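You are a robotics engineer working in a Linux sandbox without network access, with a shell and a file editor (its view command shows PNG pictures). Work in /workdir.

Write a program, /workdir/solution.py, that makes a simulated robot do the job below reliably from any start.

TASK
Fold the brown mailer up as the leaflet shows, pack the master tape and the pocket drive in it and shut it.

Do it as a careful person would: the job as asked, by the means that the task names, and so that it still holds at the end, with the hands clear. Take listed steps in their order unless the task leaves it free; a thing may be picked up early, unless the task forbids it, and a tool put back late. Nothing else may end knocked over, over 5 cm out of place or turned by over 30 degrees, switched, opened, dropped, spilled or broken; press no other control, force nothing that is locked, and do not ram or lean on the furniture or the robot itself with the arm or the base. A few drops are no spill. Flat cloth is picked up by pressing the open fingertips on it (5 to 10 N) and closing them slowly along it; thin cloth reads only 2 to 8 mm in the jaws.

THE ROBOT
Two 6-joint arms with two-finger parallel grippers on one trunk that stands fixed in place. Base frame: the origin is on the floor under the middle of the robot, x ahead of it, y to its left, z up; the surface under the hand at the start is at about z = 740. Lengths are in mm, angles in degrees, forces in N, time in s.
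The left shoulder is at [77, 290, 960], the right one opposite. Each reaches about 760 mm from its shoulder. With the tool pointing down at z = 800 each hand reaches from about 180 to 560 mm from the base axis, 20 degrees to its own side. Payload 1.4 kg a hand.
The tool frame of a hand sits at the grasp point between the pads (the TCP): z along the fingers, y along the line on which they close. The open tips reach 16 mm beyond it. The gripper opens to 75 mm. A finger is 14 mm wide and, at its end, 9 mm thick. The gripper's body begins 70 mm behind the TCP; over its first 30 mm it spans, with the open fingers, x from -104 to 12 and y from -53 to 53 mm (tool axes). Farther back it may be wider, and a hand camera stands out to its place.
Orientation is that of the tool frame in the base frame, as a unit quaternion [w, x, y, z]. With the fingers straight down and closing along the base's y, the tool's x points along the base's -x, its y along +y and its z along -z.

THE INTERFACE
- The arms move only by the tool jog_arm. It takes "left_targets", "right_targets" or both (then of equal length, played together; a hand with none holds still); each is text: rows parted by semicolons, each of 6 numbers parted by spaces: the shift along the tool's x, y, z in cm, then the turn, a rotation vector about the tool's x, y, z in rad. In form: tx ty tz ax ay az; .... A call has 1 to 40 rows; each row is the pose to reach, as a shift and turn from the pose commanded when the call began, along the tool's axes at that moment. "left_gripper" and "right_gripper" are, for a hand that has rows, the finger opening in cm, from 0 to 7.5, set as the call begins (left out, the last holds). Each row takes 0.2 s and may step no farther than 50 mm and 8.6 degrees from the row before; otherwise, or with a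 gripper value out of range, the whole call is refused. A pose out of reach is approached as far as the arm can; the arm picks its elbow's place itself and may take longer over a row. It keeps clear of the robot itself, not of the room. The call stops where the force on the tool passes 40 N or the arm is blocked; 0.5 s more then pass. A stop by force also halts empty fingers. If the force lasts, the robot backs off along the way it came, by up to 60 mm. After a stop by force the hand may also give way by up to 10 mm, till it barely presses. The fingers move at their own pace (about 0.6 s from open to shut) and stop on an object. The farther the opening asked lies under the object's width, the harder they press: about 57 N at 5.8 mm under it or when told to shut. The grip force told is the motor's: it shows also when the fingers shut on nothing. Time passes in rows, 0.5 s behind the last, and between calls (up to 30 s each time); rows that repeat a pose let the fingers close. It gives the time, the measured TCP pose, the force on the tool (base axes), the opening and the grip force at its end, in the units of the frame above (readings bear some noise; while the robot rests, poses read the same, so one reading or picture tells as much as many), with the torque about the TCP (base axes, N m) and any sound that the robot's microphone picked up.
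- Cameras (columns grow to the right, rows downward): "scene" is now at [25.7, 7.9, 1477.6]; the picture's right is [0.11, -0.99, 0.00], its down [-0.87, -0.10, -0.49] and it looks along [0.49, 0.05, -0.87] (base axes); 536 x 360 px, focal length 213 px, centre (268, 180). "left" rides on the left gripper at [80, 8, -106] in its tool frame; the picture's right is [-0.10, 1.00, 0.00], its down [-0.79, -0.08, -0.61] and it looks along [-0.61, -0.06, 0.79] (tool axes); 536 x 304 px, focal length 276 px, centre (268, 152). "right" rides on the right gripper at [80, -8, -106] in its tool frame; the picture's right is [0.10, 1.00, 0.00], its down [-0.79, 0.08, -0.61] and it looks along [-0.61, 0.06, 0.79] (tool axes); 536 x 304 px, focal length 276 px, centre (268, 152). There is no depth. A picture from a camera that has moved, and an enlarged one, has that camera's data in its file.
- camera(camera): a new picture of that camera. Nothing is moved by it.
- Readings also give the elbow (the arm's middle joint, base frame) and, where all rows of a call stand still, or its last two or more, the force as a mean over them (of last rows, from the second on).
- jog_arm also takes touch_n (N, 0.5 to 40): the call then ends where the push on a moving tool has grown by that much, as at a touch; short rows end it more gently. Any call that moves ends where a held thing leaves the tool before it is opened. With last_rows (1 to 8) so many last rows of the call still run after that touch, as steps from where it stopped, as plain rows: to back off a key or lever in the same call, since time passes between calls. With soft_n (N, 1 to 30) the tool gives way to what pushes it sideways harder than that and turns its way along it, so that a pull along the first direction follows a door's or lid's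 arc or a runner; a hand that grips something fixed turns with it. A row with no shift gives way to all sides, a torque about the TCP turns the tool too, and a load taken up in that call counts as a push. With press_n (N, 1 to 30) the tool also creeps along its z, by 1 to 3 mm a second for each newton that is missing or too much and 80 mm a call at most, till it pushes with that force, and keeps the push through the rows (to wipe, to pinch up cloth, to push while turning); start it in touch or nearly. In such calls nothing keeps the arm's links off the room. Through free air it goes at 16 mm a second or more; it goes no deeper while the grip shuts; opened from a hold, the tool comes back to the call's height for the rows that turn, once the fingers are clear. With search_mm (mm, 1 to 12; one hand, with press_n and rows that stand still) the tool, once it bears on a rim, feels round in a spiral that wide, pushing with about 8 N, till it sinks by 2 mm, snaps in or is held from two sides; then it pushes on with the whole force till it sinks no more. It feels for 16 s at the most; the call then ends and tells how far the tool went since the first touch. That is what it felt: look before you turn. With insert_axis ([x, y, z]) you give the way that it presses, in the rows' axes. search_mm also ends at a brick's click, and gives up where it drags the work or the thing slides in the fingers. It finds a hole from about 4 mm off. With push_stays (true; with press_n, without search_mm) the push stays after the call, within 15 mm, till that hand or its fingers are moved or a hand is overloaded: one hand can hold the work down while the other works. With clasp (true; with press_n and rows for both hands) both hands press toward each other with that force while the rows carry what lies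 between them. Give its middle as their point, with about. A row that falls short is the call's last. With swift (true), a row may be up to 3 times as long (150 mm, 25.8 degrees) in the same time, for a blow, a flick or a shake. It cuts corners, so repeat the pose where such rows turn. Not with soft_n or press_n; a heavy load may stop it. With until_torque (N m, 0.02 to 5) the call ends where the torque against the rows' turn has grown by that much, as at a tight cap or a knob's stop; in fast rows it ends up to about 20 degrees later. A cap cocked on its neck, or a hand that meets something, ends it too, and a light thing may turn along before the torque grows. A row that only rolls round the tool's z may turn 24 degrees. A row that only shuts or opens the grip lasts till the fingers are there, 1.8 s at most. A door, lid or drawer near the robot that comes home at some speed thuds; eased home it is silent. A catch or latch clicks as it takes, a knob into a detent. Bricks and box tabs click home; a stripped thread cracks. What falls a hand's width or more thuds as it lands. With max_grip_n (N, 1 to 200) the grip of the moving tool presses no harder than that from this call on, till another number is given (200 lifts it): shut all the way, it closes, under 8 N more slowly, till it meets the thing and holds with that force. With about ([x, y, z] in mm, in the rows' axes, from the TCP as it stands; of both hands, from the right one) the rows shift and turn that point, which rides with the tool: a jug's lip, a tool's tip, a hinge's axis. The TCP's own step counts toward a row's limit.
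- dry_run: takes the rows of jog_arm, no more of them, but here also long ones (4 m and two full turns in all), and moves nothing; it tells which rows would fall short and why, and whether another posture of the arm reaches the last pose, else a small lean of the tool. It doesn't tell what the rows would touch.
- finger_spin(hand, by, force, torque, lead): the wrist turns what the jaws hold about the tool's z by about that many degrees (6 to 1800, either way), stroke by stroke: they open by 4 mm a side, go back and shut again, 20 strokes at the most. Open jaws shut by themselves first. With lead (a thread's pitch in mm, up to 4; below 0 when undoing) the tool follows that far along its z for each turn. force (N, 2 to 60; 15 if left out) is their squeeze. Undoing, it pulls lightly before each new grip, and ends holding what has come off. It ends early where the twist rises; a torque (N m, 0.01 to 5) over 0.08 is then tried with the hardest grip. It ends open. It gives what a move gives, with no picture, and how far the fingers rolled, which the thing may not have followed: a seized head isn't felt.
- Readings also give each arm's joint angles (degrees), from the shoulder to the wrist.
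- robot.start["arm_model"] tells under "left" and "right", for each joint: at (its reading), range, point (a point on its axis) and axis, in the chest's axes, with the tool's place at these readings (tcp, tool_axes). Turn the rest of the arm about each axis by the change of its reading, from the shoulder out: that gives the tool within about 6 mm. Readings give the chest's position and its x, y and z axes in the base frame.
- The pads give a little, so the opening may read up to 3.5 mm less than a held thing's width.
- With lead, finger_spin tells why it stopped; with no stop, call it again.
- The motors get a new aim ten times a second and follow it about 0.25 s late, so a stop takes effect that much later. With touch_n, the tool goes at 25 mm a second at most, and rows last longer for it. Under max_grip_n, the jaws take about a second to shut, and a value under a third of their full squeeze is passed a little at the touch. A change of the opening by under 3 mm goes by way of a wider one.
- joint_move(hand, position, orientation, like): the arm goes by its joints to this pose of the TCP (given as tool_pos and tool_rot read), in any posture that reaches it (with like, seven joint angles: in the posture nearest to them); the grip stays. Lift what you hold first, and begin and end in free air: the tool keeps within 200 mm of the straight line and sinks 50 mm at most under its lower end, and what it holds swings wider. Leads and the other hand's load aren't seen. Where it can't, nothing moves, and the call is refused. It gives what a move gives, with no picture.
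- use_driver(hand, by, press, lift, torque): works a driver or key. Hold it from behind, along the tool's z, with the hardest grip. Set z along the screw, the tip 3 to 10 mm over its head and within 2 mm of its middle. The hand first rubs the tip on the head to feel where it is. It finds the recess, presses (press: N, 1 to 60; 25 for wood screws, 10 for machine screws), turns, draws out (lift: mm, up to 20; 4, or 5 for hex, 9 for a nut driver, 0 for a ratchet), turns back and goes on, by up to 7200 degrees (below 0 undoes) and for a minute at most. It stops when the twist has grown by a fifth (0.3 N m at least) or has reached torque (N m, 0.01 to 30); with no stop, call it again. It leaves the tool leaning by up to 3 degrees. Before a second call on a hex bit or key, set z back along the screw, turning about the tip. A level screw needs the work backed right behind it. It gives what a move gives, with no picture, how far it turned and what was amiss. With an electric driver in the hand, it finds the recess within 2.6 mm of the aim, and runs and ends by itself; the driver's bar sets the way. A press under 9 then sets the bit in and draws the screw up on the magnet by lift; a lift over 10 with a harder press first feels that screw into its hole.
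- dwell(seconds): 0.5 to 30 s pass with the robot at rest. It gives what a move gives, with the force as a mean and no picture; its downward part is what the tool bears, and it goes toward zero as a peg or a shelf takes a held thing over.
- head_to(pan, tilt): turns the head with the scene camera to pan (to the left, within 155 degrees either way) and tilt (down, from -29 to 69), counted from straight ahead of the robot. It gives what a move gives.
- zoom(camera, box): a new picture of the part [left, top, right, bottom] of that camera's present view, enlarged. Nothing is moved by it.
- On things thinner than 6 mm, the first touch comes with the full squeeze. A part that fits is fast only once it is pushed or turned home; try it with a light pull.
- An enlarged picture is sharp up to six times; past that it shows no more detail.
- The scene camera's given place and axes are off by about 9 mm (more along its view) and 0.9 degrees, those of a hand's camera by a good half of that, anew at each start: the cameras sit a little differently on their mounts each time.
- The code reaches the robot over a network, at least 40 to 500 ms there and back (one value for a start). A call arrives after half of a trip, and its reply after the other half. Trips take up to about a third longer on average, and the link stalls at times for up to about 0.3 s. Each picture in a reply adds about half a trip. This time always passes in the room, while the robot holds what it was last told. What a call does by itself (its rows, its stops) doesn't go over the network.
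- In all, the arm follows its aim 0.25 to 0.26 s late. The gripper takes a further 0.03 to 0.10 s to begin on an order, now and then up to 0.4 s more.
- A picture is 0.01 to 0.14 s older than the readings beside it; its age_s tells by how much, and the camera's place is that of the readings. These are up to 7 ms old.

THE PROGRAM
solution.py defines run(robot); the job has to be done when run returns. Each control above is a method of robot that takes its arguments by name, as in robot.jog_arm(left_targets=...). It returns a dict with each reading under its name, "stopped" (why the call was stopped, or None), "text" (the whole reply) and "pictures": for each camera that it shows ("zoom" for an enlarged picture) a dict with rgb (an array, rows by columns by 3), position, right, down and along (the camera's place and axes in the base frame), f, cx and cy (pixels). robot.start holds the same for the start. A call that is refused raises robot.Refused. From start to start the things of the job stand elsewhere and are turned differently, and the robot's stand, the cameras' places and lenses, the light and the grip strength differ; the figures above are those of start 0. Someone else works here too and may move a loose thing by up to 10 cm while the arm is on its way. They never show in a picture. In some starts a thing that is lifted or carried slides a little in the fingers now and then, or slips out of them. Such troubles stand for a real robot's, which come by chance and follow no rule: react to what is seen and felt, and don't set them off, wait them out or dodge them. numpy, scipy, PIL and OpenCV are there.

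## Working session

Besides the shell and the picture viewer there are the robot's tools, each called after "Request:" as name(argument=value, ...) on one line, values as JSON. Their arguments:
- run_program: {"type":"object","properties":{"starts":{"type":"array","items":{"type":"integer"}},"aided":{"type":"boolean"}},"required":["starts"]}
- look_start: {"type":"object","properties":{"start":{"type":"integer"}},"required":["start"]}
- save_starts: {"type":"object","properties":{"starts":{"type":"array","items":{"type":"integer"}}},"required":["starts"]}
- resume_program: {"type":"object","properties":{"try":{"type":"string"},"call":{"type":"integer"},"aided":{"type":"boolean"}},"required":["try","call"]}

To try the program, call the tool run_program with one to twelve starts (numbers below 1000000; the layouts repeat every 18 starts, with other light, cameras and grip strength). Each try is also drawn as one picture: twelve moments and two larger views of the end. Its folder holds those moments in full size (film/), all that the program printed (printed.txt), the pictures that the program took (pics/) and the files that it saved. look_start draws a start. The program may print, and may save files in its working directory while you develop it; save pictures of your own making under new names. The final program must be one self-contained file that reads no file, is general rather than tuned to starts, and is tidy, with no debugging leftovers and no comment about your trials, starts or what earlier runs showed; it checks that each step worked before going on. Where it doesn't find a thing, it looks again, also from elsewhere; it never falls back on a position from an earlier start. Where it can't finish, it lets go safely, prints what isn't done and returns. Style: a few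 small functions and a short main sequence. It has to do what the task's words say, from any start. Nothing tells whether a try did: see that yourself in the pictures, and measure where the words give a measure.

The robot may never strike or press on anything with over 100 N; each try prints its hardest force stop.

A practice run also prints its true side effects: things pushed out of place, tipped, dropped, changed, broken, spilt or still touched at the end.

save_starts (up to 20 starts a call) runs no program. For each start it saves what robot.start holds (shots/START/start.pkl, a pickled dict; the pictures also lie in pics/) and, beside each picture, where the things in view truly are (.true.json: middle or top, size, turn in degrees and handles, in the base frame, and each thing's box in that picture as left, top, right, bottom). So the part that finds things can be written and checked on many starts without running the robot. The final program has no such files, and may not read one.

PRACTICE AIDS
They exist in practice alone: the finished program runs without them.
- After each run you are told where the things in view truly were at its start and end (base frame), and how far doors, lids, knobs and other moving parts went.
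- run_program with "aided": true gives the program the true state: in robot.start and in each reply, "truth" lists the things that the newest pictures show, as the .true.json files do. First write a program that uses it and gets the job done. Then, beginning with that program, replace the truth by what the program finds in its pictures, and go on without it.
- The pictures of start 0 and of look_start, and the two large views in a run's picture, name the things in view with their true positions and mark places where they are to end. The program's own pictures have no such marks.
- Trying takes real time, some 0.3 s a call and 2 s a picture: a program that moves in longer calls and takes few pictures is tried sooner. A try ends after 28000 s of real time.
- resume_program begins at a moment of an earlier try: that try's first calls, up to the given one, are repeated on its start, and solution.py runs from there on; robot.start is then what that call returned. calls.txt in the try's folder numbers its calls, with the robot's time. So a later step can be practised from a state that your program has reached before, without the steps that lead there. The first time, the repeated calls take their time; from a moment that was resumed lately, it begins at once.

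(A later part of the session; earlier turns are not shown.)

```bash
cd /workdir; cat src/m_job.py src/n_step.py src/o_place.py
```

```text
SHOULDER_PLATE = vec(20, 0, 850) + CUBE * (160, 400, 3)
HEAD_POSES = (0, 62), (0, 60), (8, 56), (-8, 66)


class Job:
    """The robot, and what it knows of the mailer."""

    def __init__(self, robot):
        self.robot = robot
        self.hands = Hands(robot)
        self.box = Frame((380, 0, 740), turn(Z, -90))
        self.angle = dict.fromkeys(list(PANELS)[1:], 0.)
        self.items = {}  # the frame under the middle of each item
        self.table = None
        self.gripping = set()  # the hands that grip the mailer
        self.scene = None  # the latest whole picture of the scene camera
        self.scene_mount = Frame()  # from where that camera is told to sit to where it does
        self.views = {side: [] for side in NAME}  # the hands' views of the flat blank

    def go(self, side, *way, **options):
        return self.hands.move({side: way}, self.box, **options)

    def both(self, ways, **options):
        return self.hands.move(ways, self.box, **options)

    def now(self, side):
        return self.box.inverse() @ self.hands.arm[side].true_pose()

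    def scene_picture(self, around=None):
        """A picture of the whole scene, or one enlarged to show these points."""
        if around is None:
            picture = self.scene = Picture(self.hands.note(self.robot.camera(camera='scene'))['pictures']['scene'])
        else:
            pixels, size = self.scene.project(self.scene.camera.inverse()(around)), vec(536, 360)
            half = size * np.clip(((pixels.max(axis=0) - pixels.min(axis=0)) / size).max(), 1 / 6, 1) / 2
            middle = np.clip((pixels.max(axis=0) + pixels.min(axis=0)) / 2, half, size - half)
            reply = self.robot.zoom(camera='scene', box=np.r_[middle - half, middle + half].tolist())
            picture = Picture(self.hands.note(reply)['pictures']['zoom'])
        picture.camera = picture.camera @ self.scene_mount
        picture.block([SHOULDER_PLATE, *self.hands.arm[1].parts(), *self.hands.arm[-1].parts()])
        return picture

    def hand_picture(self, side):
        arm = self.hands.arm[side]
        picture = Picture(self.hands.note(self.robot.camera(camera=arm.name))['pictures'][arm.name])
        picture.camera = arm.true_pose() @ arm.pose.inverse() @ picture.camera @ arm.mount
        picture.block(arm.fingers() + self.hands.arm[-side].parts())
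        return picture

    def panels(self, box=None, angle=None):
        return [(box or self.box) @ frame for frame in panel_frames(angle or self.angle).values()]

    def close_up(self, margin=25, changes=({},)):
        """An enlarged picture of the mailer, wide enough for it with each of these changes of its angles."""
        points = np.concatenate([self.box(corners({**self.angle, **change})) for change in changes])
        return self.scene_picture((points[:, None] + CUBE * (margin, margin, 0)).reshape(-1, 3))


def shifted(box, values):
    """The mailer's frame after a slide and a turn on the table."""
    return box @ Frame((values[0], values[1], 0), turn(Z, values[2]))


def look_for_blank(job):
    """Finds the flat blank anywhere on the table, and gives the close-up of it."""
    job.box = find_blank(job.scene_picture(), job.box.p[2])
    picture = job.close_up()
    values, edges = fit(picture, lambda v: picture.seen(job.panels(shifted(job.box, v))), np.zeros(3), vec(20, 20, 5), (14, 8, 4, 2))
    job.box = shifted(job.box, values)
    if (edges.weight > .25).mean() < .4:
        raise Failed('the flat mailer is not to be seen')
    return picture


VIEWS = [((40, -20, 130), 15, 0, 0), ((20, 0, 80), 35, 0, 0), ((40, -20, 90), 25, 0, 75), ((70, -60, 90), 0, 25, 30), ((90, -70, 80), 0, -12, -15)]


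def view_blank(job, side):
    """Notes where a hand's camera truly is, by its picture of the flat blank."""
    arm, picture = job.hands.arm[side], job.hand_picture(side)
    frames = picture.seen(job.panels())
    try:
        values = vec(0, 0, 0, *aim_camera(picture, frames))
        values, edges = fit(picture, lambda v: [nudge(v) @ f for f in frames], values, vec(15, 15, 15, 5, 5, 5), (20, 14, 10, 6, 3, 2))
    except Failed:
        return
    told = arm.true_pose().inverse() @ picture.camera @ arm.mount.inverse()
    found = (edges.weight > .25)
    say('view', side, len(found), found.mean().round(2), values)
    if found.sum() > 70 and found.mean() > .55:
        job.views[side].append((picture, arm.q - FLEX * arm.trail(), told, job.box.inverse() @ picture.camera @ nudge(values).inverse()))


def calibrate(job):
    """Finds the errors of both arms' joints and of all three cameras' mounts from the views of the blank."""
    apex = vec(4.7, 39.9, 0) * [(1, 1, 1), (1, -1, 1)]
    tips = {}
    for side, views in job.views.items():
        if len(views) < 3:
            raise Failed('the %s hand does not see the mailer' % NAME[side])
        picture, _, told, _ = views[0]
        tips[side] = find_fingertips([view[0] for view in views], picture.project(told.inverse()(apex)))

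    def misses(values):
        box, rows = shifted(Frame(values[3] * Z) @ job.box, values), []
        for side, own in zip(NAME, values[4:].reshape(2, -1)):
            offset, mount, shift = np.split(own, (6, 12))
            for picture, q, told, seen in job.views[side]:
                hand_by_eye = box @ seen @ (told @ nudge(mount)).inverse()
                gap = (Frame(shift) @ job.hands.arm[side].links(q + np.radians(offset))[0]).inverse() @ hand_by_eye
                rows += [gap.p, 3 * np.degrees(rotvec(gap.R))]
            rows += list(2 * (picture.project((told @ nudge(mount)).inverse()(apex)) - tips[side]))
        return np.concatenate(rows)

    values, spread = np.zeros(34), np.r_[15, 15, 1.5, 2, [.6, .5, .6, 3, 2, 2, 4, 4, 6, .35, .35, .35, 12, 12, 5] * 2]
    for tolerance in (30, 8, 3):
        values = adjust(misses, values, spread, tolerance, .6)
    say('calibrated', values, 'rms', np.sqrt(np.mean(misses(values) ** 2)).round(2))
    for side, own in zip(NAME, values[4:].reshape(2, -1)):
        arm = job.hands.arm[side]
        arm.offset, arm.mount, arm.shift = np.radians(own[:6]), nudge(own[6:12]), own[12:]
        arm.aim = arm.true_pose()
    return shifted(Frame(values[3] * Z) @ job.box, values)


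def learn_errors(job):
    """Shows the flat blank to both hands' cameras, and sets the arms and the scene camera right by it."""
    before = job.box
    stand = Frame(np.clip(job.box(MIDDLE), (320, -60, 0), (400, 110, 2000)), turn(Z, -90))
    job.views = {side: [] for side in NAME}
    for side in NAME:
        for point, *stance in VIEWS:
            job.hands.move({side: [at(vec(*point) * (side, 1, 1), hand(side, *stance))] * 3}, stand, speed=200, grip=75)
            view_blank(job, side)
        make_way(job, side)
    make_way(job, *NAME, high=True)
    picture = look_for_blank(job)
    if before.gap(job.box)[0] > 3:
        raise Failed('the flat mailer does not lie still')
    frames, true_box = picture.seen(job.panels()), calibrate(job)
    edges = Edges(picture, frames)
    edges.match(frames, 2)
    job.box = true_box
    frames = picture.seen(job.panels())
    values = np.zeros(6)
    for tolerance in (30, 5, 1):
        values = adjust(lambda v: edges.misses([nudge(v) @ f for f in frames]), values, vec(7, 7, 10, .7, .7, .7), tolerance)
    job.scene_mount = job.scene_mount @ nudge(values).inverse()
    say('scene', values)


def round_lid(job, side, goal):
    """The way to a pose: over the top, if the lid stands in between."""
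    now = job.now(side)
    between = job.angle['back wall'] > 30 and min(now.p[1], goal.p[1]) < 0 and max(now.p[1], goal.p[1]) > 90 and min(now.p[2], goal.p[2]) < 240
    return [at((*pose.p[:2], 245), pose.R) for pose in (now, goal) if between] + [at(goal.p, goal.R)]


def make_way(job, *sides, high=False):
    """Takes hands out of the scene camera's sight of the mailer, or high up, of the whole table."""
    stand = job.box.inverse() @ Frame((380, 0, job.box.p[2]), turn(Z, -90))
    goals = {side: Frame((side * 275, -30, 330), hand(side, 0, 50, 15)) if high else Frame((side * 270, -70, 190), hand(side, 20, 0, 30)) for side in sides}
    job.both({side: round_lid(job, side, stand @ goal) for side, goal in goals.items()}, speed=220)
    job.hands.recover()


def survey(job):
    """Finds the blank, learns the errors of the arms and cameras, and maps the table."""
    for pan, tilt in HEAD_POSES:
        job.hands.note(job.robot.head_to(pan=pan, tilt=tilt))
        try:
            make_way(job, *NAME, high=True)
            look_for_blank(job)
            make_way(job, *NAME)
            learn_errors(job)
            job.table = Table(job.scene_picture(), job.box)
            return
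        except Failed as failure:
            report(job, 'FAILED %s' % failure)
            trouble = failure
    raise trouble


def family(names):
    """The numbers of these panels and of all that hang on them."""
    names = set(names)
    for name, panel in PANELS.items():
        if panel[0] in names:
            names.add(name)
    return [i for i, name in enumerate(PANELS) if name in names]


def search_place(job, picture, unsure, reach):
    """Slides and turns the model on the table till the panels whose angles are known lie on the picture."""
    slides = np.mgrid[-reach:reach + 1:4, -reach:reach + 1:4].reshape(2, -1).T
    best = (-1,)
    for yaw in np.arange(-(reach // 8), reach // 8 + 1) * 3:
        frames = [picture.seen(job.panels(shifted(job.box, (*slide, yaw)))) for slide in ((0, 0), (1, 0), (0, 1))]
        edges = Edges(picture, frames[0])
        edges.keep(~np.isin(edges.panel, family(unsure)))
        drift = np.stack([edges.pixels(f) - edges.pixels(frames[0]) for f in frames[1:]], axis=1)
        score = edges.score(frames[0], slides @ drift, 2.5).sum(axis=0)
        best = max(best, (score.max(), *slides[score.argmax()], yaw))
    job.box = shifted(job.box, best[1:])


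def guesses(name, low, high):
    """The angles to try for a crease. Those of a side flap go together: it is either latched, or has sprung back."""
    if 'outer' not in name:
        return [{name: angle} for angle in np.arange(low, high + 1, 2 if name == 'back wall' else 4)]
    shapes = [(outer, bend, bend) for outer in range(low, high + 1, 6) for bend in range(0, outer + 25, 8)]
    return [dict(zip(side_parts(1 if 'right' in name else -1), shape)) for shape in (*shapes, (90, 90, 90))]


def search_angle(job, picture, choices, unsure):
    """Keeps the choice of angles that suits the picture best."""
    def merit(choice):
        frames = picture.seen(job.panels(angle={**job.angle, **choice}))
        edges = Edges(picture, frames)
        edges.keep(~np.isin(edges.panel, family(unsure)))
        return (edges.score(frames, np.linspace(-2, 2, 3)[:, None] * edges.normal[:, None], 1.2).max(axis=1) - .5).sum()
    job.angle.update(max(choices, key=merit))


def look(job, unsure=None):
    """Measures the mailer's place and all its angles. Unsure gives a range for those that may have changed much."""
    unsure, known, results = unsure or {}, (job.box, job.angle), []
    for reach in 24, 112:
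        picture = job.close_up(reach + 20, [{name: ends[i] for name, ends in unsure.items()} for i in (0, 1)])
        job.angle = dict(job.angle)
        try:
            results.append((measure(job, picture, unsure, reach), job.box, job.angle))
            job.fit = results[-1][0]; looked(job, picture)
        finally:
            job.box, job.angle = known
        if results[-1][0] > .7:
            break
    share, box, angle = max(results, key=lambda result: result[0])
    if share < .55:
        raise Failed('the mailer is not to be made out')
    job.box, job.angle = box, angle


def look_well(job, unsure=None):
    """Looks at the mailer; if need be again, with the hands high up and the head turned."""
    for pan, tilt in HEAD_POSES[1:]:
        with suppress(Failed):
            return look(job, unsure)
        make_way(job, *NAME, high=True)
        job.hands.note(job.robot.head_to(pan=pan, tilt=tilt))
        job.scene_picture()
    look(job, unsure)


def measure(job, picture, unsure, reach):
    """Fits the model to a picture, and gives the share of its edges that are found."""
    search_place(job, picture, unsure, reach)
    for i, (name, ends) in enumerate(unsure.items()):
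        search_angle(job, picture, guesses(name, *ends), list(unsure)[i + 1:])
    names, start = list(job.angle), vec(*job.angle.values())

    def frames_for(values):
        return picture.seen(job.panels(shifted(job.box, values), dict(zip(names, start + values[3:]))))
    spread = np.r_[4, 4, 2, np.where(np.abs(start) > 3, 5., 1.5)]
    values, edges = fit(picture, frames_for, np.zeros(len(spread)), spread, (8, 5, 3))
    job.box, job.angle = shifted(job.box, values), dict(zip(names, start + values[3:]))
    job.angle['front wall'] = min(job.angle['front wall'], 90)  # it never rests leaning in
    return (edges.weight > .25).mean()


def hold(job, side, point, R, push=(0, 0, -18)):
    """Presses shut fingertips on the card."""
    point = vec(*point, 5)
    job.go(side, at(point + 85 * Z, R), at(point + 14 * Z, R), speed=220, grip=0)
    job.go(side, at(point - 4 * Z, R), speed=60)
    job.go(side, at(job.now(side).p, R, push))


def grip_panel(job, side, name, point, R, force, angle=91):
    """Grips a panel that stands about upright, sets its wall to an angle and presses the mailer on the table by it."""
    upright = Frame(point, R)
    now = panel_frames(job.angle)[name] @ panel_frames({'front wall': angle, 'back wall': angle})[name].inverse() @ upright
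    rolled = R @ turn(rotvec(R.T @ now.R) * (.3, 1, 1))  # the arm can't follow the whole slant of the lid
    job.go(side, *round_lid(job, side, Frame(now(-95 * Z), rolled)), speed=220, grip=75 if name == 'lid' else 56)
    job.go(side, at(now.p, rolled), speed=100)
    job.gripping.add(side)
    if not 1 < job.hands.grip(side, 0) < 8:
        raise Failed('the fingers missed the ' + name)
    job.go(side, at(upright.p + (job.now(side).p - now.p) * (1, 0, 1), R, -force * Z / 2), speed=50)
    job.go(side, at(job.now(side).p, R, -force * Z))
    job.angle[name.replace('lid', 'back wall')] = angle - 1


def set_upright(job, side, force, pulls=(2, 4, 4, 0)):
    """Draws the gripped lid forward. A back wall that leans out tips the mailer and lifts its ears."""
    holder = job.now(side)
    job.go(side, *[at(holder.p - 5 * Y, holder.R, (0, -pull, -force)) for pull in pulls])


def grip_front(job, side, x=48, out=30, force=16):
    grip_panel(job, side, 'front wall', (side * x, -51, 35), hand(side, out, -1, 90), force)


def lift_off(job, *sides, height=110):
    """Takes the load off the hands, lets go and draws them back along the fingers."""
    for side in job.gripping & set(sides):
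        job.go(side, at(job.now(side).p, job.now(side).R))
        job.hands.grip(side, 45)
        job.gripping.remove(side)
        job.go(side, at(job.now(side)(-70 * Z), job.now(side).R), speed=150)
    now = {side: job.now(side) for side in sides}
    job.both({side: [at(pose.p, pose.R), at(pose(-max(0, height - pose.p[2]) * Z), pose.R)] for side, pose in now.items()}, speed=200)


def withdraw(job):
    """Lets go and takes both hands clear, even if a move is stopped on the way."""
    for _ in range(3):
        with suppress(Failed):
            lift_off(job, *NAME)
            return make_way(job, *NAME)
    raise Failed('the hands are caught')


def try_once(job, step, unsure=None):
    """Runs a step as far as it goes, and looks at what it has done. Unsure names the angles that it changes, with their ranges."""
    try:
        step(job)
    except Failed as trouble:
        report(job, 'FAILED %s' % trouble, '', 1, -1)
    withdraw(job)
    look_well(job, unsure)


def attempt(job, what, step, done, unsure=None, tries=5):
    """Repeats a step till a new picture shows that it has worked."""
    for _ in range(tries):
        if done():
            return
        try_once(job, step, unsure)
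    if not done():
        raise Failed('could not ' + what)


MIDDLE = vec(0, 45, 0)  # the flat blank lies within 230 mm of this point
SLIDING = .42  # friction of card on the table
WORKING_ROOM = {1: (355, 205, 0), 0: (0, 0, 0), -1: (-295, 125, 0)}  # how far a hand that works from the side stands out


def placed(job, point, where, yaw):
    """The mailer's frame with this point of it at this place."""
    R = turn(Z, yaw)
    return Frame(vec(*where, job.box.p[2]) - R @ (point * vec(1, 1, 0)), R)


def best_place(job, point, where, yaws, landings, outline=corners({}), ahead=slice(-90, 91, 5)):
    """The mailer's frame with a point of it near a place: its outline clear of other things at each yaw,
    and at the last with room on the table to land a finger at some spots."""
    places = np.insert(np.mgrid[ahead, -90:91:5].reshape(2, -1).T + where, 2, 0, axis=1)[:, None]
    clear = job.table.clear(places + np.concatenate([(outline - point) @ turn(Z, yaw).T for yaw in yaws]))
    inside = job.table.inside(places + (np.array(landings) - point) @ turn(Z, yaws[-1]).T)
    lack = np.maximum(15 - clear.min(axis=1), 0) + np.maximum(22 - inside.min(axis=1), 0)
    return placed(job, point, places[np.argmin(np.linalg.norm(places[:, 0, :2] - where, axis=1) + 5 * lack), 0, :2], yaws[-1])


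def blank_place(job):
    """Where the front wall's edge is handy for the right hand and the lid's wing for the left, and neither is too near the trunk."""
    places = [best_place(job, MIDDLE, (400, 40), [yaw], [(26, -124, 0), (-92, 211, 0)]) for yaw in (-47, -41, -35)]
    return next((place for place in places if place.p[0] > 340), places[-1])


def tray_place(job, side=0, flap=0, spot=(0, 0, 0)):
    """Where the mailer stands once its walls are up: with room for a hand on one side and, if need be, table beyond a side flap's end or at a spot."""
    outline = np.vstack([corners({'front wall': 90, 'back wall': 66}), np.linspace(0, WORKING_ROOM[side], 16)])
    places = [best_place(job, np.zeros(3), (386, 25), [yaw], [(flap * 224, -27, 0), spot], outline, slice(-5, 31, 5)) for yaw in (-90, 14 * flap - 90)]
    return places[int(places[0].p[0] > 405)]


def lies_at(job, goal, point=(0, 0, 0), turned=4):
    return np.linalg.norm(job.box(point) - goal(point)) < 11.5 and abs(wrap(job.box.yaw - goal.yaw)) < turned


def slide(job, sides, goal, force, extra=1.):
    """Takes the mailer to the goal with hands that press on it or grip it."""
    grasps, start, twist = {side: job.now(side) for side in sides}, job.box, wrap(goal.yaw - job.box.yaw)
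    pivot = np.mean([grasp.p for grasp in grasps.values()], axis=0)
    poses = [placed(job, pivot, (start(pivot) + share * (goal(pivot) - start(pivot)))[:2], start.yaw + share * twist)
             for share in np.linspace(0, extra, 9)]
    ways = {}
    for side, grasp in grasps.items():
        path = [pose @ grasp for pose in poses]
        heading = np.gradient([step.p for step in path], axis=0)
        heading /= np.linalg.norm(heading, axis=1)[:, None] + .3
        ways[side] = [(path[0], -force * Z)] + [(step, force * (SLIDING * h - Z)) for step, h in zip(path, heading)]
    job.hands.move(ways, speed=90)
    job.box = goal


def press_spots(start, goal):
    """For each hand, a spot well inside the blank, far out on its own side and clear of the trunk, and how the hand stands there."""
    inside = cv2.erode(np.uint8(LABELS >= 0), np.ones((57, 57)))[::20, ::20]
    spots, pose = np.insert(np.argwhere(inside)[:, ::-1] * 10. - GRID, 2, 0, axis=1), start.toward(goal, .5)
    ahead, left, _ = (pose(spots) - (370, pose(MIDDLE)[1], 0)).T
    cost = .8 * np.maximum(np.abs(ahead) - 15, 0) + 3 * np.maximum(305 - np.minimum(start(spots), goal(spots))[:, 0], 0)
    return {side: (spots[np.argmin(np.abs(left + side * 125) + cost)], turn(Z, -90 - pose.yaw) @ hand(side, out=28, roll=72)) for side in NAME}


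def drag(job):
    """Presses the fingertips of both hands on the flat blank, and slides and turns it toward its place."""
    goal = blank_place(job)
    twist = wrap(goal.yaw - job.box.yaw)
    if abs(twist) > 48:
        goal = best_place(job, MIDDLE, (400, 40), job.box.yaw + np.sign(twist) * np.arange(0, 45, 11), [MIDDLE])
    spots = press_spots(job.box, goal).items()
    job.both({side: [at(spot + 80 * Z, R), at(spot + 35 * Z, R)] for side, (spot, R) in spots}, speed=220, grip=0)
    job.both({side: [at(spot + 2 * Z, R)] for side, (spot, R) in spots}, speed=50)
    slide(job, NAME, goal, 6, 1.1)
    report(job, 'dragged', '', 1, -1)


def place_blank(job):
    attempt(job, 'turn the flat mailer', drag, lambda: lies_at(job, blank_place(job), MIDDLE, 6), tries=9)


def place_tray(job, side=0, flap=0, spot=(0, 0, 0)):
    """Moves the mailer by its front wall."""
    def carry(job):
        grip_front(job, -1, 28, 9, 0)
        slide(job, [-1], goal, 0)
        report(job, 'carried', '', -1)
    goal = tray_place(job, side, flap, spot)
    attempt(job, 'set the mailer straight', carry, lambda: lies_at(job, goal) and job.angle['front wall'] > 78, {'back wall': (56, 100)})
```

```bash
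cd /workdir; cat src/o_things.py src/p_lid.py
```

```text
HAND_VIEWS = [at((260, -90, 190), hand(1, 0, -25)), at((315, 10, 190), hand(1, 0, 0, 90)), at((240, 30, 190), hand(1, 0, 0, 90))]


def item_views(job):
    """Pictures of the table: first the scene camera's, then the right hand's from several places."""
    make_way(job, 1, high=True)
    yield job.scene_picture(vec(450, -130, job.box.p[2]) + CUBE * (260, 380, 0))
    for view in HAND_VIEWS:
        job.hands.move({1: [view]}, Frame((380, 0, job.box.p[2]), turn(Z, -90)), speed=220, grip=0)
        yield job.hand_picture(1)


def see_items(job, names):
    """Finds items anywhere on the table."""
    best = dict.fromkeys(names, (0, None))
    for picture in item_views(job):
        job.table.crop(picture)
        for name in names:
            if best[name][0] < .55:
                best[name] = max(best[name], find_item(picture, name, vec(450, -130, job.box.p[2]), 380), key=lambda found: found[0])
                saw(job, picture, name, *best[name])
        if min(score for score, _ in best.values()) >= .55:
            break
    make_way(job, 1)
    for name, (score, item) in best.items():
        if score < .3:
            raise Failed('the %s is not to be seen' % name)
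        job.items[name] = item
        job.table.forget(item.p, 85)


def from_shoulder(job, points):
    return np.asarray(points)[..., :2] - job.hands.arm[1].points[0, :2]


def from_walls(job, points):
    """How far points of the table lie from all card that stands up."""
    card = corners(job.angle)
    return np.linalg.norm((job.box(card[card[:, 2] > 30]) - points[..., None, :])[..., :2], axis=-1).min(axis=-1, initial=1000)


def reaching(job, point):
    """How the right hand stands to press on a point: it leans toward its shoulder when far, away from it when near, and away from upright card."""
    x, y = from_shoulder(job, point)
    near = np.interp(np.hypot(x, y), [150, 290, 400, 650], [-25, 0, 0, 48])
    out = np.interp(from_walls(job, point), [110, 190], [28, -15])
    return turn(vec(y, -x, 0) / np.hypot(x, y), near) @ turn(Z, -90) @ hand(1, out, 0, 90)


def slide_item(job, name, goal):
    """Presses shut fingers on an item and slides it over the table."""
    start = job.items[name](ITEMS[name] * Z)
    path = np.linspace(start, (*goal[:2], start[2]), 12)
    R, heading = reaching(job, start), (path[-1] - start) / (np.linalg.norm(path[-1] - start) + 1)
    job.hands.move({1: [at(start + 70 * Z - 30 * R[:, 2], R), at(start + 30 * Z, R)]}, speed=220, grip=0)
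    job.hands.move({1: [at(start - 2 * Z, R, -force * Z) for force in (0, 1, 2, 4, 7, 7)]}, speed=50)
    if job.hands.arm[1].true_pose().p[2] < start[2] - 11:
        raise Failed('the fingers missed the ' + name)
    job.hands.move({1: [at(point, reaching(job, point), 7 * (SLIDING * heading - Z)) for point in path]}, speed=110)
    report(job, 'slid ' + name, '', 1)


def from_card(job, points):
    card = job.box(EDGE_POINT[CUT])[:, :2]
    return np.where(panel_at(job.box.inverse()(points)) < 0, np.linalg.norm(points[:, None, :2] - card, axis=2).min(axis=1), 0)


def room(job, points):
    """How far an item at these points would lie outside the space in which the blank is turned and folded."""
    across, along, _ = tray_place(job, 1, 1).inverse()(points).T
    turning = np.linalg.norm((points - blank_place(job)(MIDDLE))[:, :2], axis=1) - 275
    return np.min([turning, np.maximum(np.abs(along + 20) - 95, across - 365), from_card(job, points) - 65], axis=0)


def free_spots(job, name, lack):
    """Spots to slide an item to, the best first: where nothing is lacking, well on the table, in easy reach and clear of the other item."""
    points, start = job.table.points[::2, ::2].reshape(-1, 3), job.items[name].p
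    points = points[job.table.inside(points) > 40]
    reach = np.linalg.norm(from_shoulder(job, points), axis=1)
    cost = 20 * (np.maximum(lack(points), 0) + np.maximum(65 - job.table.inside(points), 0) + np.maximum(65 - job.table.clear(points), 0))
    cost += 2 * np.maximum(np.abs(reach - 335) - 90, 0) + .3 * np.linalg.norm(points - start, axis=1)
    for other in job.items.keys() - {name}:
        gaps = np.linalg.norm(np.linspace(start, points, 12) - job.items[other].p, axis=2)
        cost += 20 * np.maximum(125 - gaps[-1], 0) + 4 * np.maximum(95 - gaps.min(axis=0), 0)
    return points[cost.argsort()]


def park(job, name):
    """Slides an item out of the way of the folding. The left hand holds the blank down if it lies on it."""
    if from_card(job, job.items[name].p[None])[0] < 50:
        spot, R = press_spots(job.box, job.box)[-1]
        hold(job, -1, spot[:2], R, -12 * Z)
    slide_item(job, name, free_spots(job, name, lambda points: 10 - room(job, points))[0])


def clear_space(job):
    """Parks the items that lie in the way, the outer one first."""
    for _ in range(8):
        see_items(job, ITEMS)
        spare = {name: room(job, item.p[None])[0] for name, item in job.items.items()}
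        names = [name for name in ITEMS if spare[name] < -12]
        if not names:
            return
        try_once(job, lambda job: park(job, max(names, key=spare.get)))
    raise Failed('could not slide the %s out of the way' % ' and the '.join(names))


def grasp_stance(job, item, margin=0):
    """How the right hand can stand to grip an item across its width, clear of the mailer and the room's walls, or None."""
    arm = job.hands.arm[1]
    if item.p[0] > 280 + margin and from_walls(job, item.p) > 135 + margin:
        for out in 0, -12, 12:
            for grasp in sorted((item, item @ Frame(R=turn(Z, 180))), key=lambda grasp: grasp.gap(job.box)[1]):
                q, miss = arm.solve(grasp @ Frame((15, 0, 60), hand(1, out, 0, 90)), arm.q)
                pose, joints, axes = arm.links(q)
                outermost = np.r_[pose([(-110, 55, -90), (-110, -55, -90), (100, 0, -128)]), joints[3] + np.outer((70, -70), axes[3])]
                spare = np.degrees(np.minimum(q - arm.limits[0], arm.limits[1] - q)).min()
                if miss < 1 and spare > 6 + margin / 3 and job.table.clear(outermost, aloft=True).min() > 10 + margin:
                    return grasp, hand(1, out, 0, 90)
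    return None


def handy_spot(job, name):
    """The spot to slide an item to so that the hand can grip it."""
    spots = free_spots(job, name, lambda points: np.maximum(155 - from_walls(job, points), np.linalg.norm(points - job.box((300, 0, 0)), axis=1) / 10))
    return next((spot for margin in (18, 6) for spot in spots[:240:3] if grasp_stance(job, Frame(spot, job.items[name].R), margin)), spots[0])


def holds(job, name):
    return abs(job.hands.arm[1].opening - ITEMS[name][1]) < 6


def pick_up(job, name, grasp, R):
    """Checks an item's place with the hand's camera, and grips it. Gives the pose of the grip."""
    job.hands.move({1: [at((15, 0, 110), R), at((15, 0, 60), R)]}, grasp, speed=220, grip=75)
    picture = job.hand_picture(1)
    score, item = find_item(picture, name, grasp.p, 40)
    saw(job, picture, name, score, item)
    twist = wrap(2 * (item.yaw - grasp.yaw)) / 2
    if score < .5 or abs(twist) > 15:
        raise Failed('the %s has been moved' % name)
    grasp = Frame(item.p, turn(Z, twist) @ grasp.R)
    job.hands.move({1: [at(z * Z, R) for z in (32, 9, 5, 1, -3)] + [at(-3 * Z, R, -4 * Z)]}, grasp, speed=60)
    report(job, 'table', '', 1)
    height = job.now(1).p[2] + 7  # the fingertips have felt where the table is
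    job.hands.move({1: [at(height * Z, R)]}, grasp)
    job.hands.grip(1, 0)
    report(job, 'gripped', '', 1)
    return grasp @ Frame(height * Z, R)


def lay_in(job, name, level):
    """Carries an item, as low as the wall allows, to the middle of the mailer and lays it down at this height."""
    R, pose = turn(X, 7) @ hand(1, 5, 0, 90), job.now(1)
    beside = [at((x, pose.p[1], 40), pose.R) for x in (pose.p[0], max(pose.p[0], 270))] + [at((270, -25, 42), R), at((175, -25, 45), R)]
    over = [at((165, -28, 92), R), at((0, -20, 90), R), at((0, -4, 75), R)]
    for way, speed in (beside, 130), (over, 130), ([at((0, 4, level + 11), R)], 60):
        if not holds(job, name):
            raise Failed('the %s is not in the fingers' % name)
        job.go(1, *way, speed=speed)
    report(job, 'lowered', 'l fw', 1)
    job.hands.grip(1, ITEMS[name][1] + 6)
    job.go(1, at((0, -4, level + 70), R), at((0, -25, 120), R), speed=100)


def put_back(job, picked):
    """Takes an item that is still in the fingers back to where they picked it up."""
    pose = job.now(1)
    job.go(1, at((*pose.p[:2], 100), pose.R), at((pose.p[0], -25, 110), pose.R), at((270, -25, 110), pose.R), speed=130)
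    job.hands.move({1: [at(100 * Z, picked.R), at(2 * Z, picked.R)]}, Frame(picked.p), speed=130)
    job.hands.grip(1, 75)


def fetch(job, name, level):
    """Packs an item, or first slides it to where the hand can grip it."""
    see_items(job, [name])
    stance = grasp_stance(job, job.items[name])
    if stance is None:
        return slide_item(job, name, handy_spot(job, name))
    picked = pick_up(job, name, *stance)
    try:
        lay_in(job, name, level)
    except Failed:
        if job.hands.arm[1].opening > 20:
            put_back(job, picked)
        raise


def is_packed(job, name, level):
    picture = job.close_up()
    score, item = find_item(picture, name, job.box(level * Z), 40)
    saw(job, picture, name, score, item)
    return score > .35 and (np.abs(job.box.inverse()(item.p)[:2]) < (40, 28)).all()


def pack(job):
    """Packs first the item that is the handier, and the other on top of it."""
    place_tray(job, 1, spot=(270, 40, 0))
    see_items(job, ITEMS)
    level = 3
    for name in sorted(ITEMS, key=lambda name: grasp_stance(job, job.items[name]) is None):
        attempt(job, 'pack the ' + name, lambda job: fetch(job, name, level), lambda: is_packed(job, name, level), tries=8)
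        del job.items[name]
        level += ITEMS[name][2]


TUCKED = 112  # bent so far, the tuck flap passes the front wall and keeps most of its spring


def behind_tuck(job, angle, gap=0, push=(0, 0, 0), radius=43, give=0):
    """The waypoint that lays the right hand's front finger on the outside of the tuck flap, when the lid gives way by so many degrees."""
    frame = panel_frames({**job.angle, 'tuck flap': angle, 'lid': job.angle['lid'] + give})['tuck flap']
    R = turn(X, job.angle['lid'] * (job.angle['lid'] > 12) + np.interp(angle, [40, TUCKED], [0, -30])) @ hand(1, 55, 0, 90)
    return by_finger(1, frame((18, 212 + radius, -gap - np.interp(angle, [0, 60], [6.5, 10]))), R, 54, frame.R @ push)


def fold_tuck(job):
    """Clamps the lid high up and pushes the tuck flap over."""
    grip_panel(job, -1, 'lid', (-58, 50, 116), hand(-1, 72, 1, 90), 14)
    report(job, 'clamp', 'bw l tf llw', -1)
    set_upright(job, -1, 14)
    report(job, 'clamp', 'bw l tf llw', -1)
    look(job, {'back wall': (70, 100)})
    start, holder = job.angle['tuck flap'], job.now(-1)
    first = behind_tuck(job, start, 18)[0]
    job.go(1, at(first(-85 * Z) - 70 * Y, first.R), at(first(-85 * Z), first.R), at(first.p, first.R), speed=200, grip=54)
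    for part in np.split(np.r_[start + np.arange(3), np.linspace(start + 10, TUCKED + 4, 12)], 3):
        way = [behind_tuck(job, a, push=np.interp(a - start, [0, 3, 40], [2, 7, 6]) * Z) for a in part]
        job.both({1: way, -1: [at(holder.p, holder.R, -14 * Z - push * Y) for _, push in way]}, speed=45)
        report(job, 'tuck %d' % part[-1], 'bw l tf', 1, -1)
    job.hands.dwell(5)
    last = behind_tuck(job, 60, 15, radius=34)[0]
    job.go(1, behind_tuck(job, 95, radius=34), at(last.p, last.R), at(last(-60 * Z), last.R))
    report(job, 'rest', 'bw l tf', 1, -1)


def fold_wing(job, side):
    """Pushes a wing round with the front finger and pinches it flat against the lid."""
    name, R, opening = NAME[side] + ' lid wing', hand(side, 74, 0, 90), 52
    names = 'bw l tf llw rlw'
    place_tray(job, side)
    grip_panel(job, -side, 'front wall', (-side * 22, -55, 49), turn(X, 4) @ hand(-side, 62, 0, 90), 16, 86)
    report(job, 'held', names, -side)
    look(job)

    def behind(angle, gap=5, force=0):
        give = {'back wall': np.interp(force * cos(angle), [-2, 0, 2], [84, job.angle['back wall'], 91]), 'lid': 1.6 * force * cos(angle)}
        frame = panel_frames({**job.angle, **give, name: angle})[name]
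        return by_finger(side, frame((side * 113, 152, -1.5 - gap)), R, opening, force * frame.R @ Z)
    start = job.angle[name]
    first = behind(start, 22)[0]
    job.go(side, at(first(-45 * Z) - 60 * Y + 15 * Z, R), at(first(-45 * Z), R), at(first.p, R), speed=200, grip=opening)
    for part in np.split(np.r_[start + np.arange(3), np.linspace(start + 10, 135, 12)], 3):
        job.go(side, *[behind(a, force=np.interp(a - start, [0, 3, 40], [1.5, 5, 4])) for a in part], speed=45)
        report(job, 'wing %d' % part[-1], names, side, -side)
    job.go(side, at(job.now(side).p - 10 * Y, R), grip=30)
    job.hands.grip(side, 7.5)
    report(job, 'pinch', names, side, -side)
    job.hands.dwell(5)
    job.go(side, behind(140), behind(110), behind(90), behind(80, 12), at(behind(80, 12)[0](-60 * Z), R), speed=60, grip=opening)
    job.angle['back wall'] = 84  # it has given way so far
    report(job, 'rest', names, side, -side)


def lid_frame(job, angle):
    return panel_frames({**job.angle, 'lid': angle})['lid']


def straddle(job):
    """Pushes the tuck flap toward the lid's crease, and pinches it so against the wings.
    With a lid that hangs low the push would slide the mailer away, so then the left hand backs it."""
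    low, backing, first = job.angle['lid'] > 25, hand(-1, 50, -15, 90), behind_tuck(job, 58, 18, radius=40)[0]
    way_in = [at(first(-70 * Z), first.R), at(first.p, first.R)]
    if low:
        job.go(-1, at((-120, 100, 120), backing), at((-8, 85, 52), backing), at((-8, 64, 52), backing), speed=200, grip=0)
    job.go(1, *way_in, speed=200, grip=54)
    for part, limit in zip(np.split(np.linspace(58, TUCKED - 2, 8), 2), (5.6, 7)):
        way = [behind_tuck(job, a, 0, np.interp(a, [56, 80], [0, 5.5]) * vec(0, -np.interp(a, [70, 105], [.6, 0]), 1),
                           np.interp(a, [58, 110], [40, 35]), np.interp(a, [58, 70, 110], [0, 4, 3]) * (-.8 if low else 1)) for a in part]
        job.both({1: way, -1: [at((-8, 59, 52), backing, -push[1] * Y) for _, push in way]} if low else {1: way}, speed=45)
        report(job, 'push %d' % (1 + (limit > 6)), 'bw l tf', 1)
        if np.linalg.norm(job.hands.arm[1].force()) > limit + 2 * low:
            job.go(1, *way_in[::-1])
            raise Failed('the tuck flap does not give way')
    job.gripping.add(1)
    job.hands.grip(1, 32, 10)
    report(job, 'straddle', 'bw l tf', 1)
    if low:
        job.both({1: [at(job.now(1).p, job.now(1).R)], -1: [at((-8, 60, 52), backing)]})
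        job.go(-1, at((-8, 85, 52), backing), at((-120, 100, 120), backing), speed=200)
        make_way(job, -1)
    job.angle['lid'] += 8 if low else 4


def swing_lid(job):
    """Carries the lid round till the tuck flap's end is behind the front wall. Gives the point of the lid that the back finger lies on."""
    start = job.angle['lid']
    grasp = lid_frame(job, start).inverse() @ job.now(1)

    def on_lid(angle):
        """The force that shuts the lid and neither tips nor slides the mailer."""
        return lid_frame(job, angle).R @ vec(0, -min(7, 2.6 / np.tan(np.radians(max(angle, 1)))), 2.6)
    job.go(1, at(job.now(1).p, job.now(1).R, on_lid(start) * (start > 12) - 7 * Z * (start <= 12)))
    report(job, 'free', 'bw l tf llw rlw', 1)
    for a, b in ((8, 24), (32, 48), (52, 58), (62, 70)):
        if b > start:
            job.go(1, *[(lid_frame(job, a) @ grasp, on_lid(a)) for a in np.linspace(max(a, start), b, 3)], speed=50)
        report(job, 'lid %d' % b, 'fw bw l tf llw rlw', 1)
    return grasp((0, -22, -4))


def tuck_in(job):
    """Swings the lid over, lets the tuck flap go behind the front wall and pushes the lid down."""
    spot, opening = swing_lid(job), 48

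    def press(angle, slant, force):
        R = turn(X, slant) @ hand(1, 50, 0, 90)
        return at(lid_frame(job, angle)(spot) + R @ (0, opening / 2 + 4, 4), R, (0, -.4, -force))
    job.go(1, at(job.now(1).p, job.now(1).R, (0, -.4, -4.5)))
    report(job, 'firm', 'fw bw l tf llw rlw', 1)
    job.gripping.remove(1)
    job.go(1, press(76, 25, 4.5), speed=40, grip=opening)
    report(job, 'open', 'fw bw l tf llw rlw', 1)
    job.go(1, press(80, 10, 4.5), press(86, -3, 6), press(92, -10, 11), speed=40)
    job.hands.dwell(6)
    report(job, 'home', 'fw bw l tf llw rlw', 1)
    job.go(1, at(job.now(1).p, job.now(1).R), at(job.now(1).p + 70 * Z, job.now(1).R), speed=40)
    job.angle.update({'back wall': 91, 'tuck flap': 88})
    report(job, 'tucked', 'fw bw l tf llw rlw', 1)


def press_home(job):
    """Presses the lid down while the other hand sets the front wall upright, so that it holds the tuck flap fast."""
    top, front = hand(1, 45, 0, 90), hand(-1, 45, 20, 90)
    job.go(1, at((30, -22, 140), top), at((-12, -22, 88), top), speed=200, grip=0)
    job.go(1, *[at((-12, -22, 64), top, -force * Z) for force in (0, 3, 7, 12)], speed=40)
    job.go(-1, at((-65, -95, 95), front), at((-20, -78, 44), front), speed=200, grip=0)
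    job.go(-1, at((-20, -63, 44), front, 4 * Y), speed=40)
    job.hands.dwell(8)
    report(job, 'upright', 'fw bw l tf llw rlw', 1, -1)
    job.go(-1, at((-20, -80, 44), front), at((-65, -95, 95), front))
    job.go(1, at(job.now(1).p, top), at(job.now(1).p + 70 * Z, top), speed=40)
    report(job, 'shut', 'fw bw l tf llw rlw', 1)


def close_up_lid(job):
    place_tray(job)
    attempt(job, 'fold the tuck flap', fold_tuck, lambda: job.angle['tuck flap'] > 20, {'tuck flap': (-20, 80)}, 3)
    job.angle['tuck flap'] = 62  # seen almost edge on, it can't be measured well
    mark(job, 'tuck')
    for side in NAME:
        wing = NAME[side] + ' lid wing'
        attempt(job, 'fold the ' + wing, lambda job: fold_wing(job, side), lambda: job.angle[wing] > 84, {wing: (0, 120)}, 4)
    mark(job, 'wings')
    place_tray(job)
    shut(job)


def shut(job):
    unsure = {}

    def step(job):
        unsure.clear()
        straddle(job)
        unsure['lid'] = 40, 96
        tuck_in(job)
    for _ in range(3):
        attempt(job, 'tuck the lid in', step, lambda: job.angle['lid'] > 72, unsure)
        try_once(job, press_home, {'lid': (56, 96)})
        if job.angle['back wall'] + job.angle['lid'] > 178:
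            return
    raise Failed('could not press the lid home')
```

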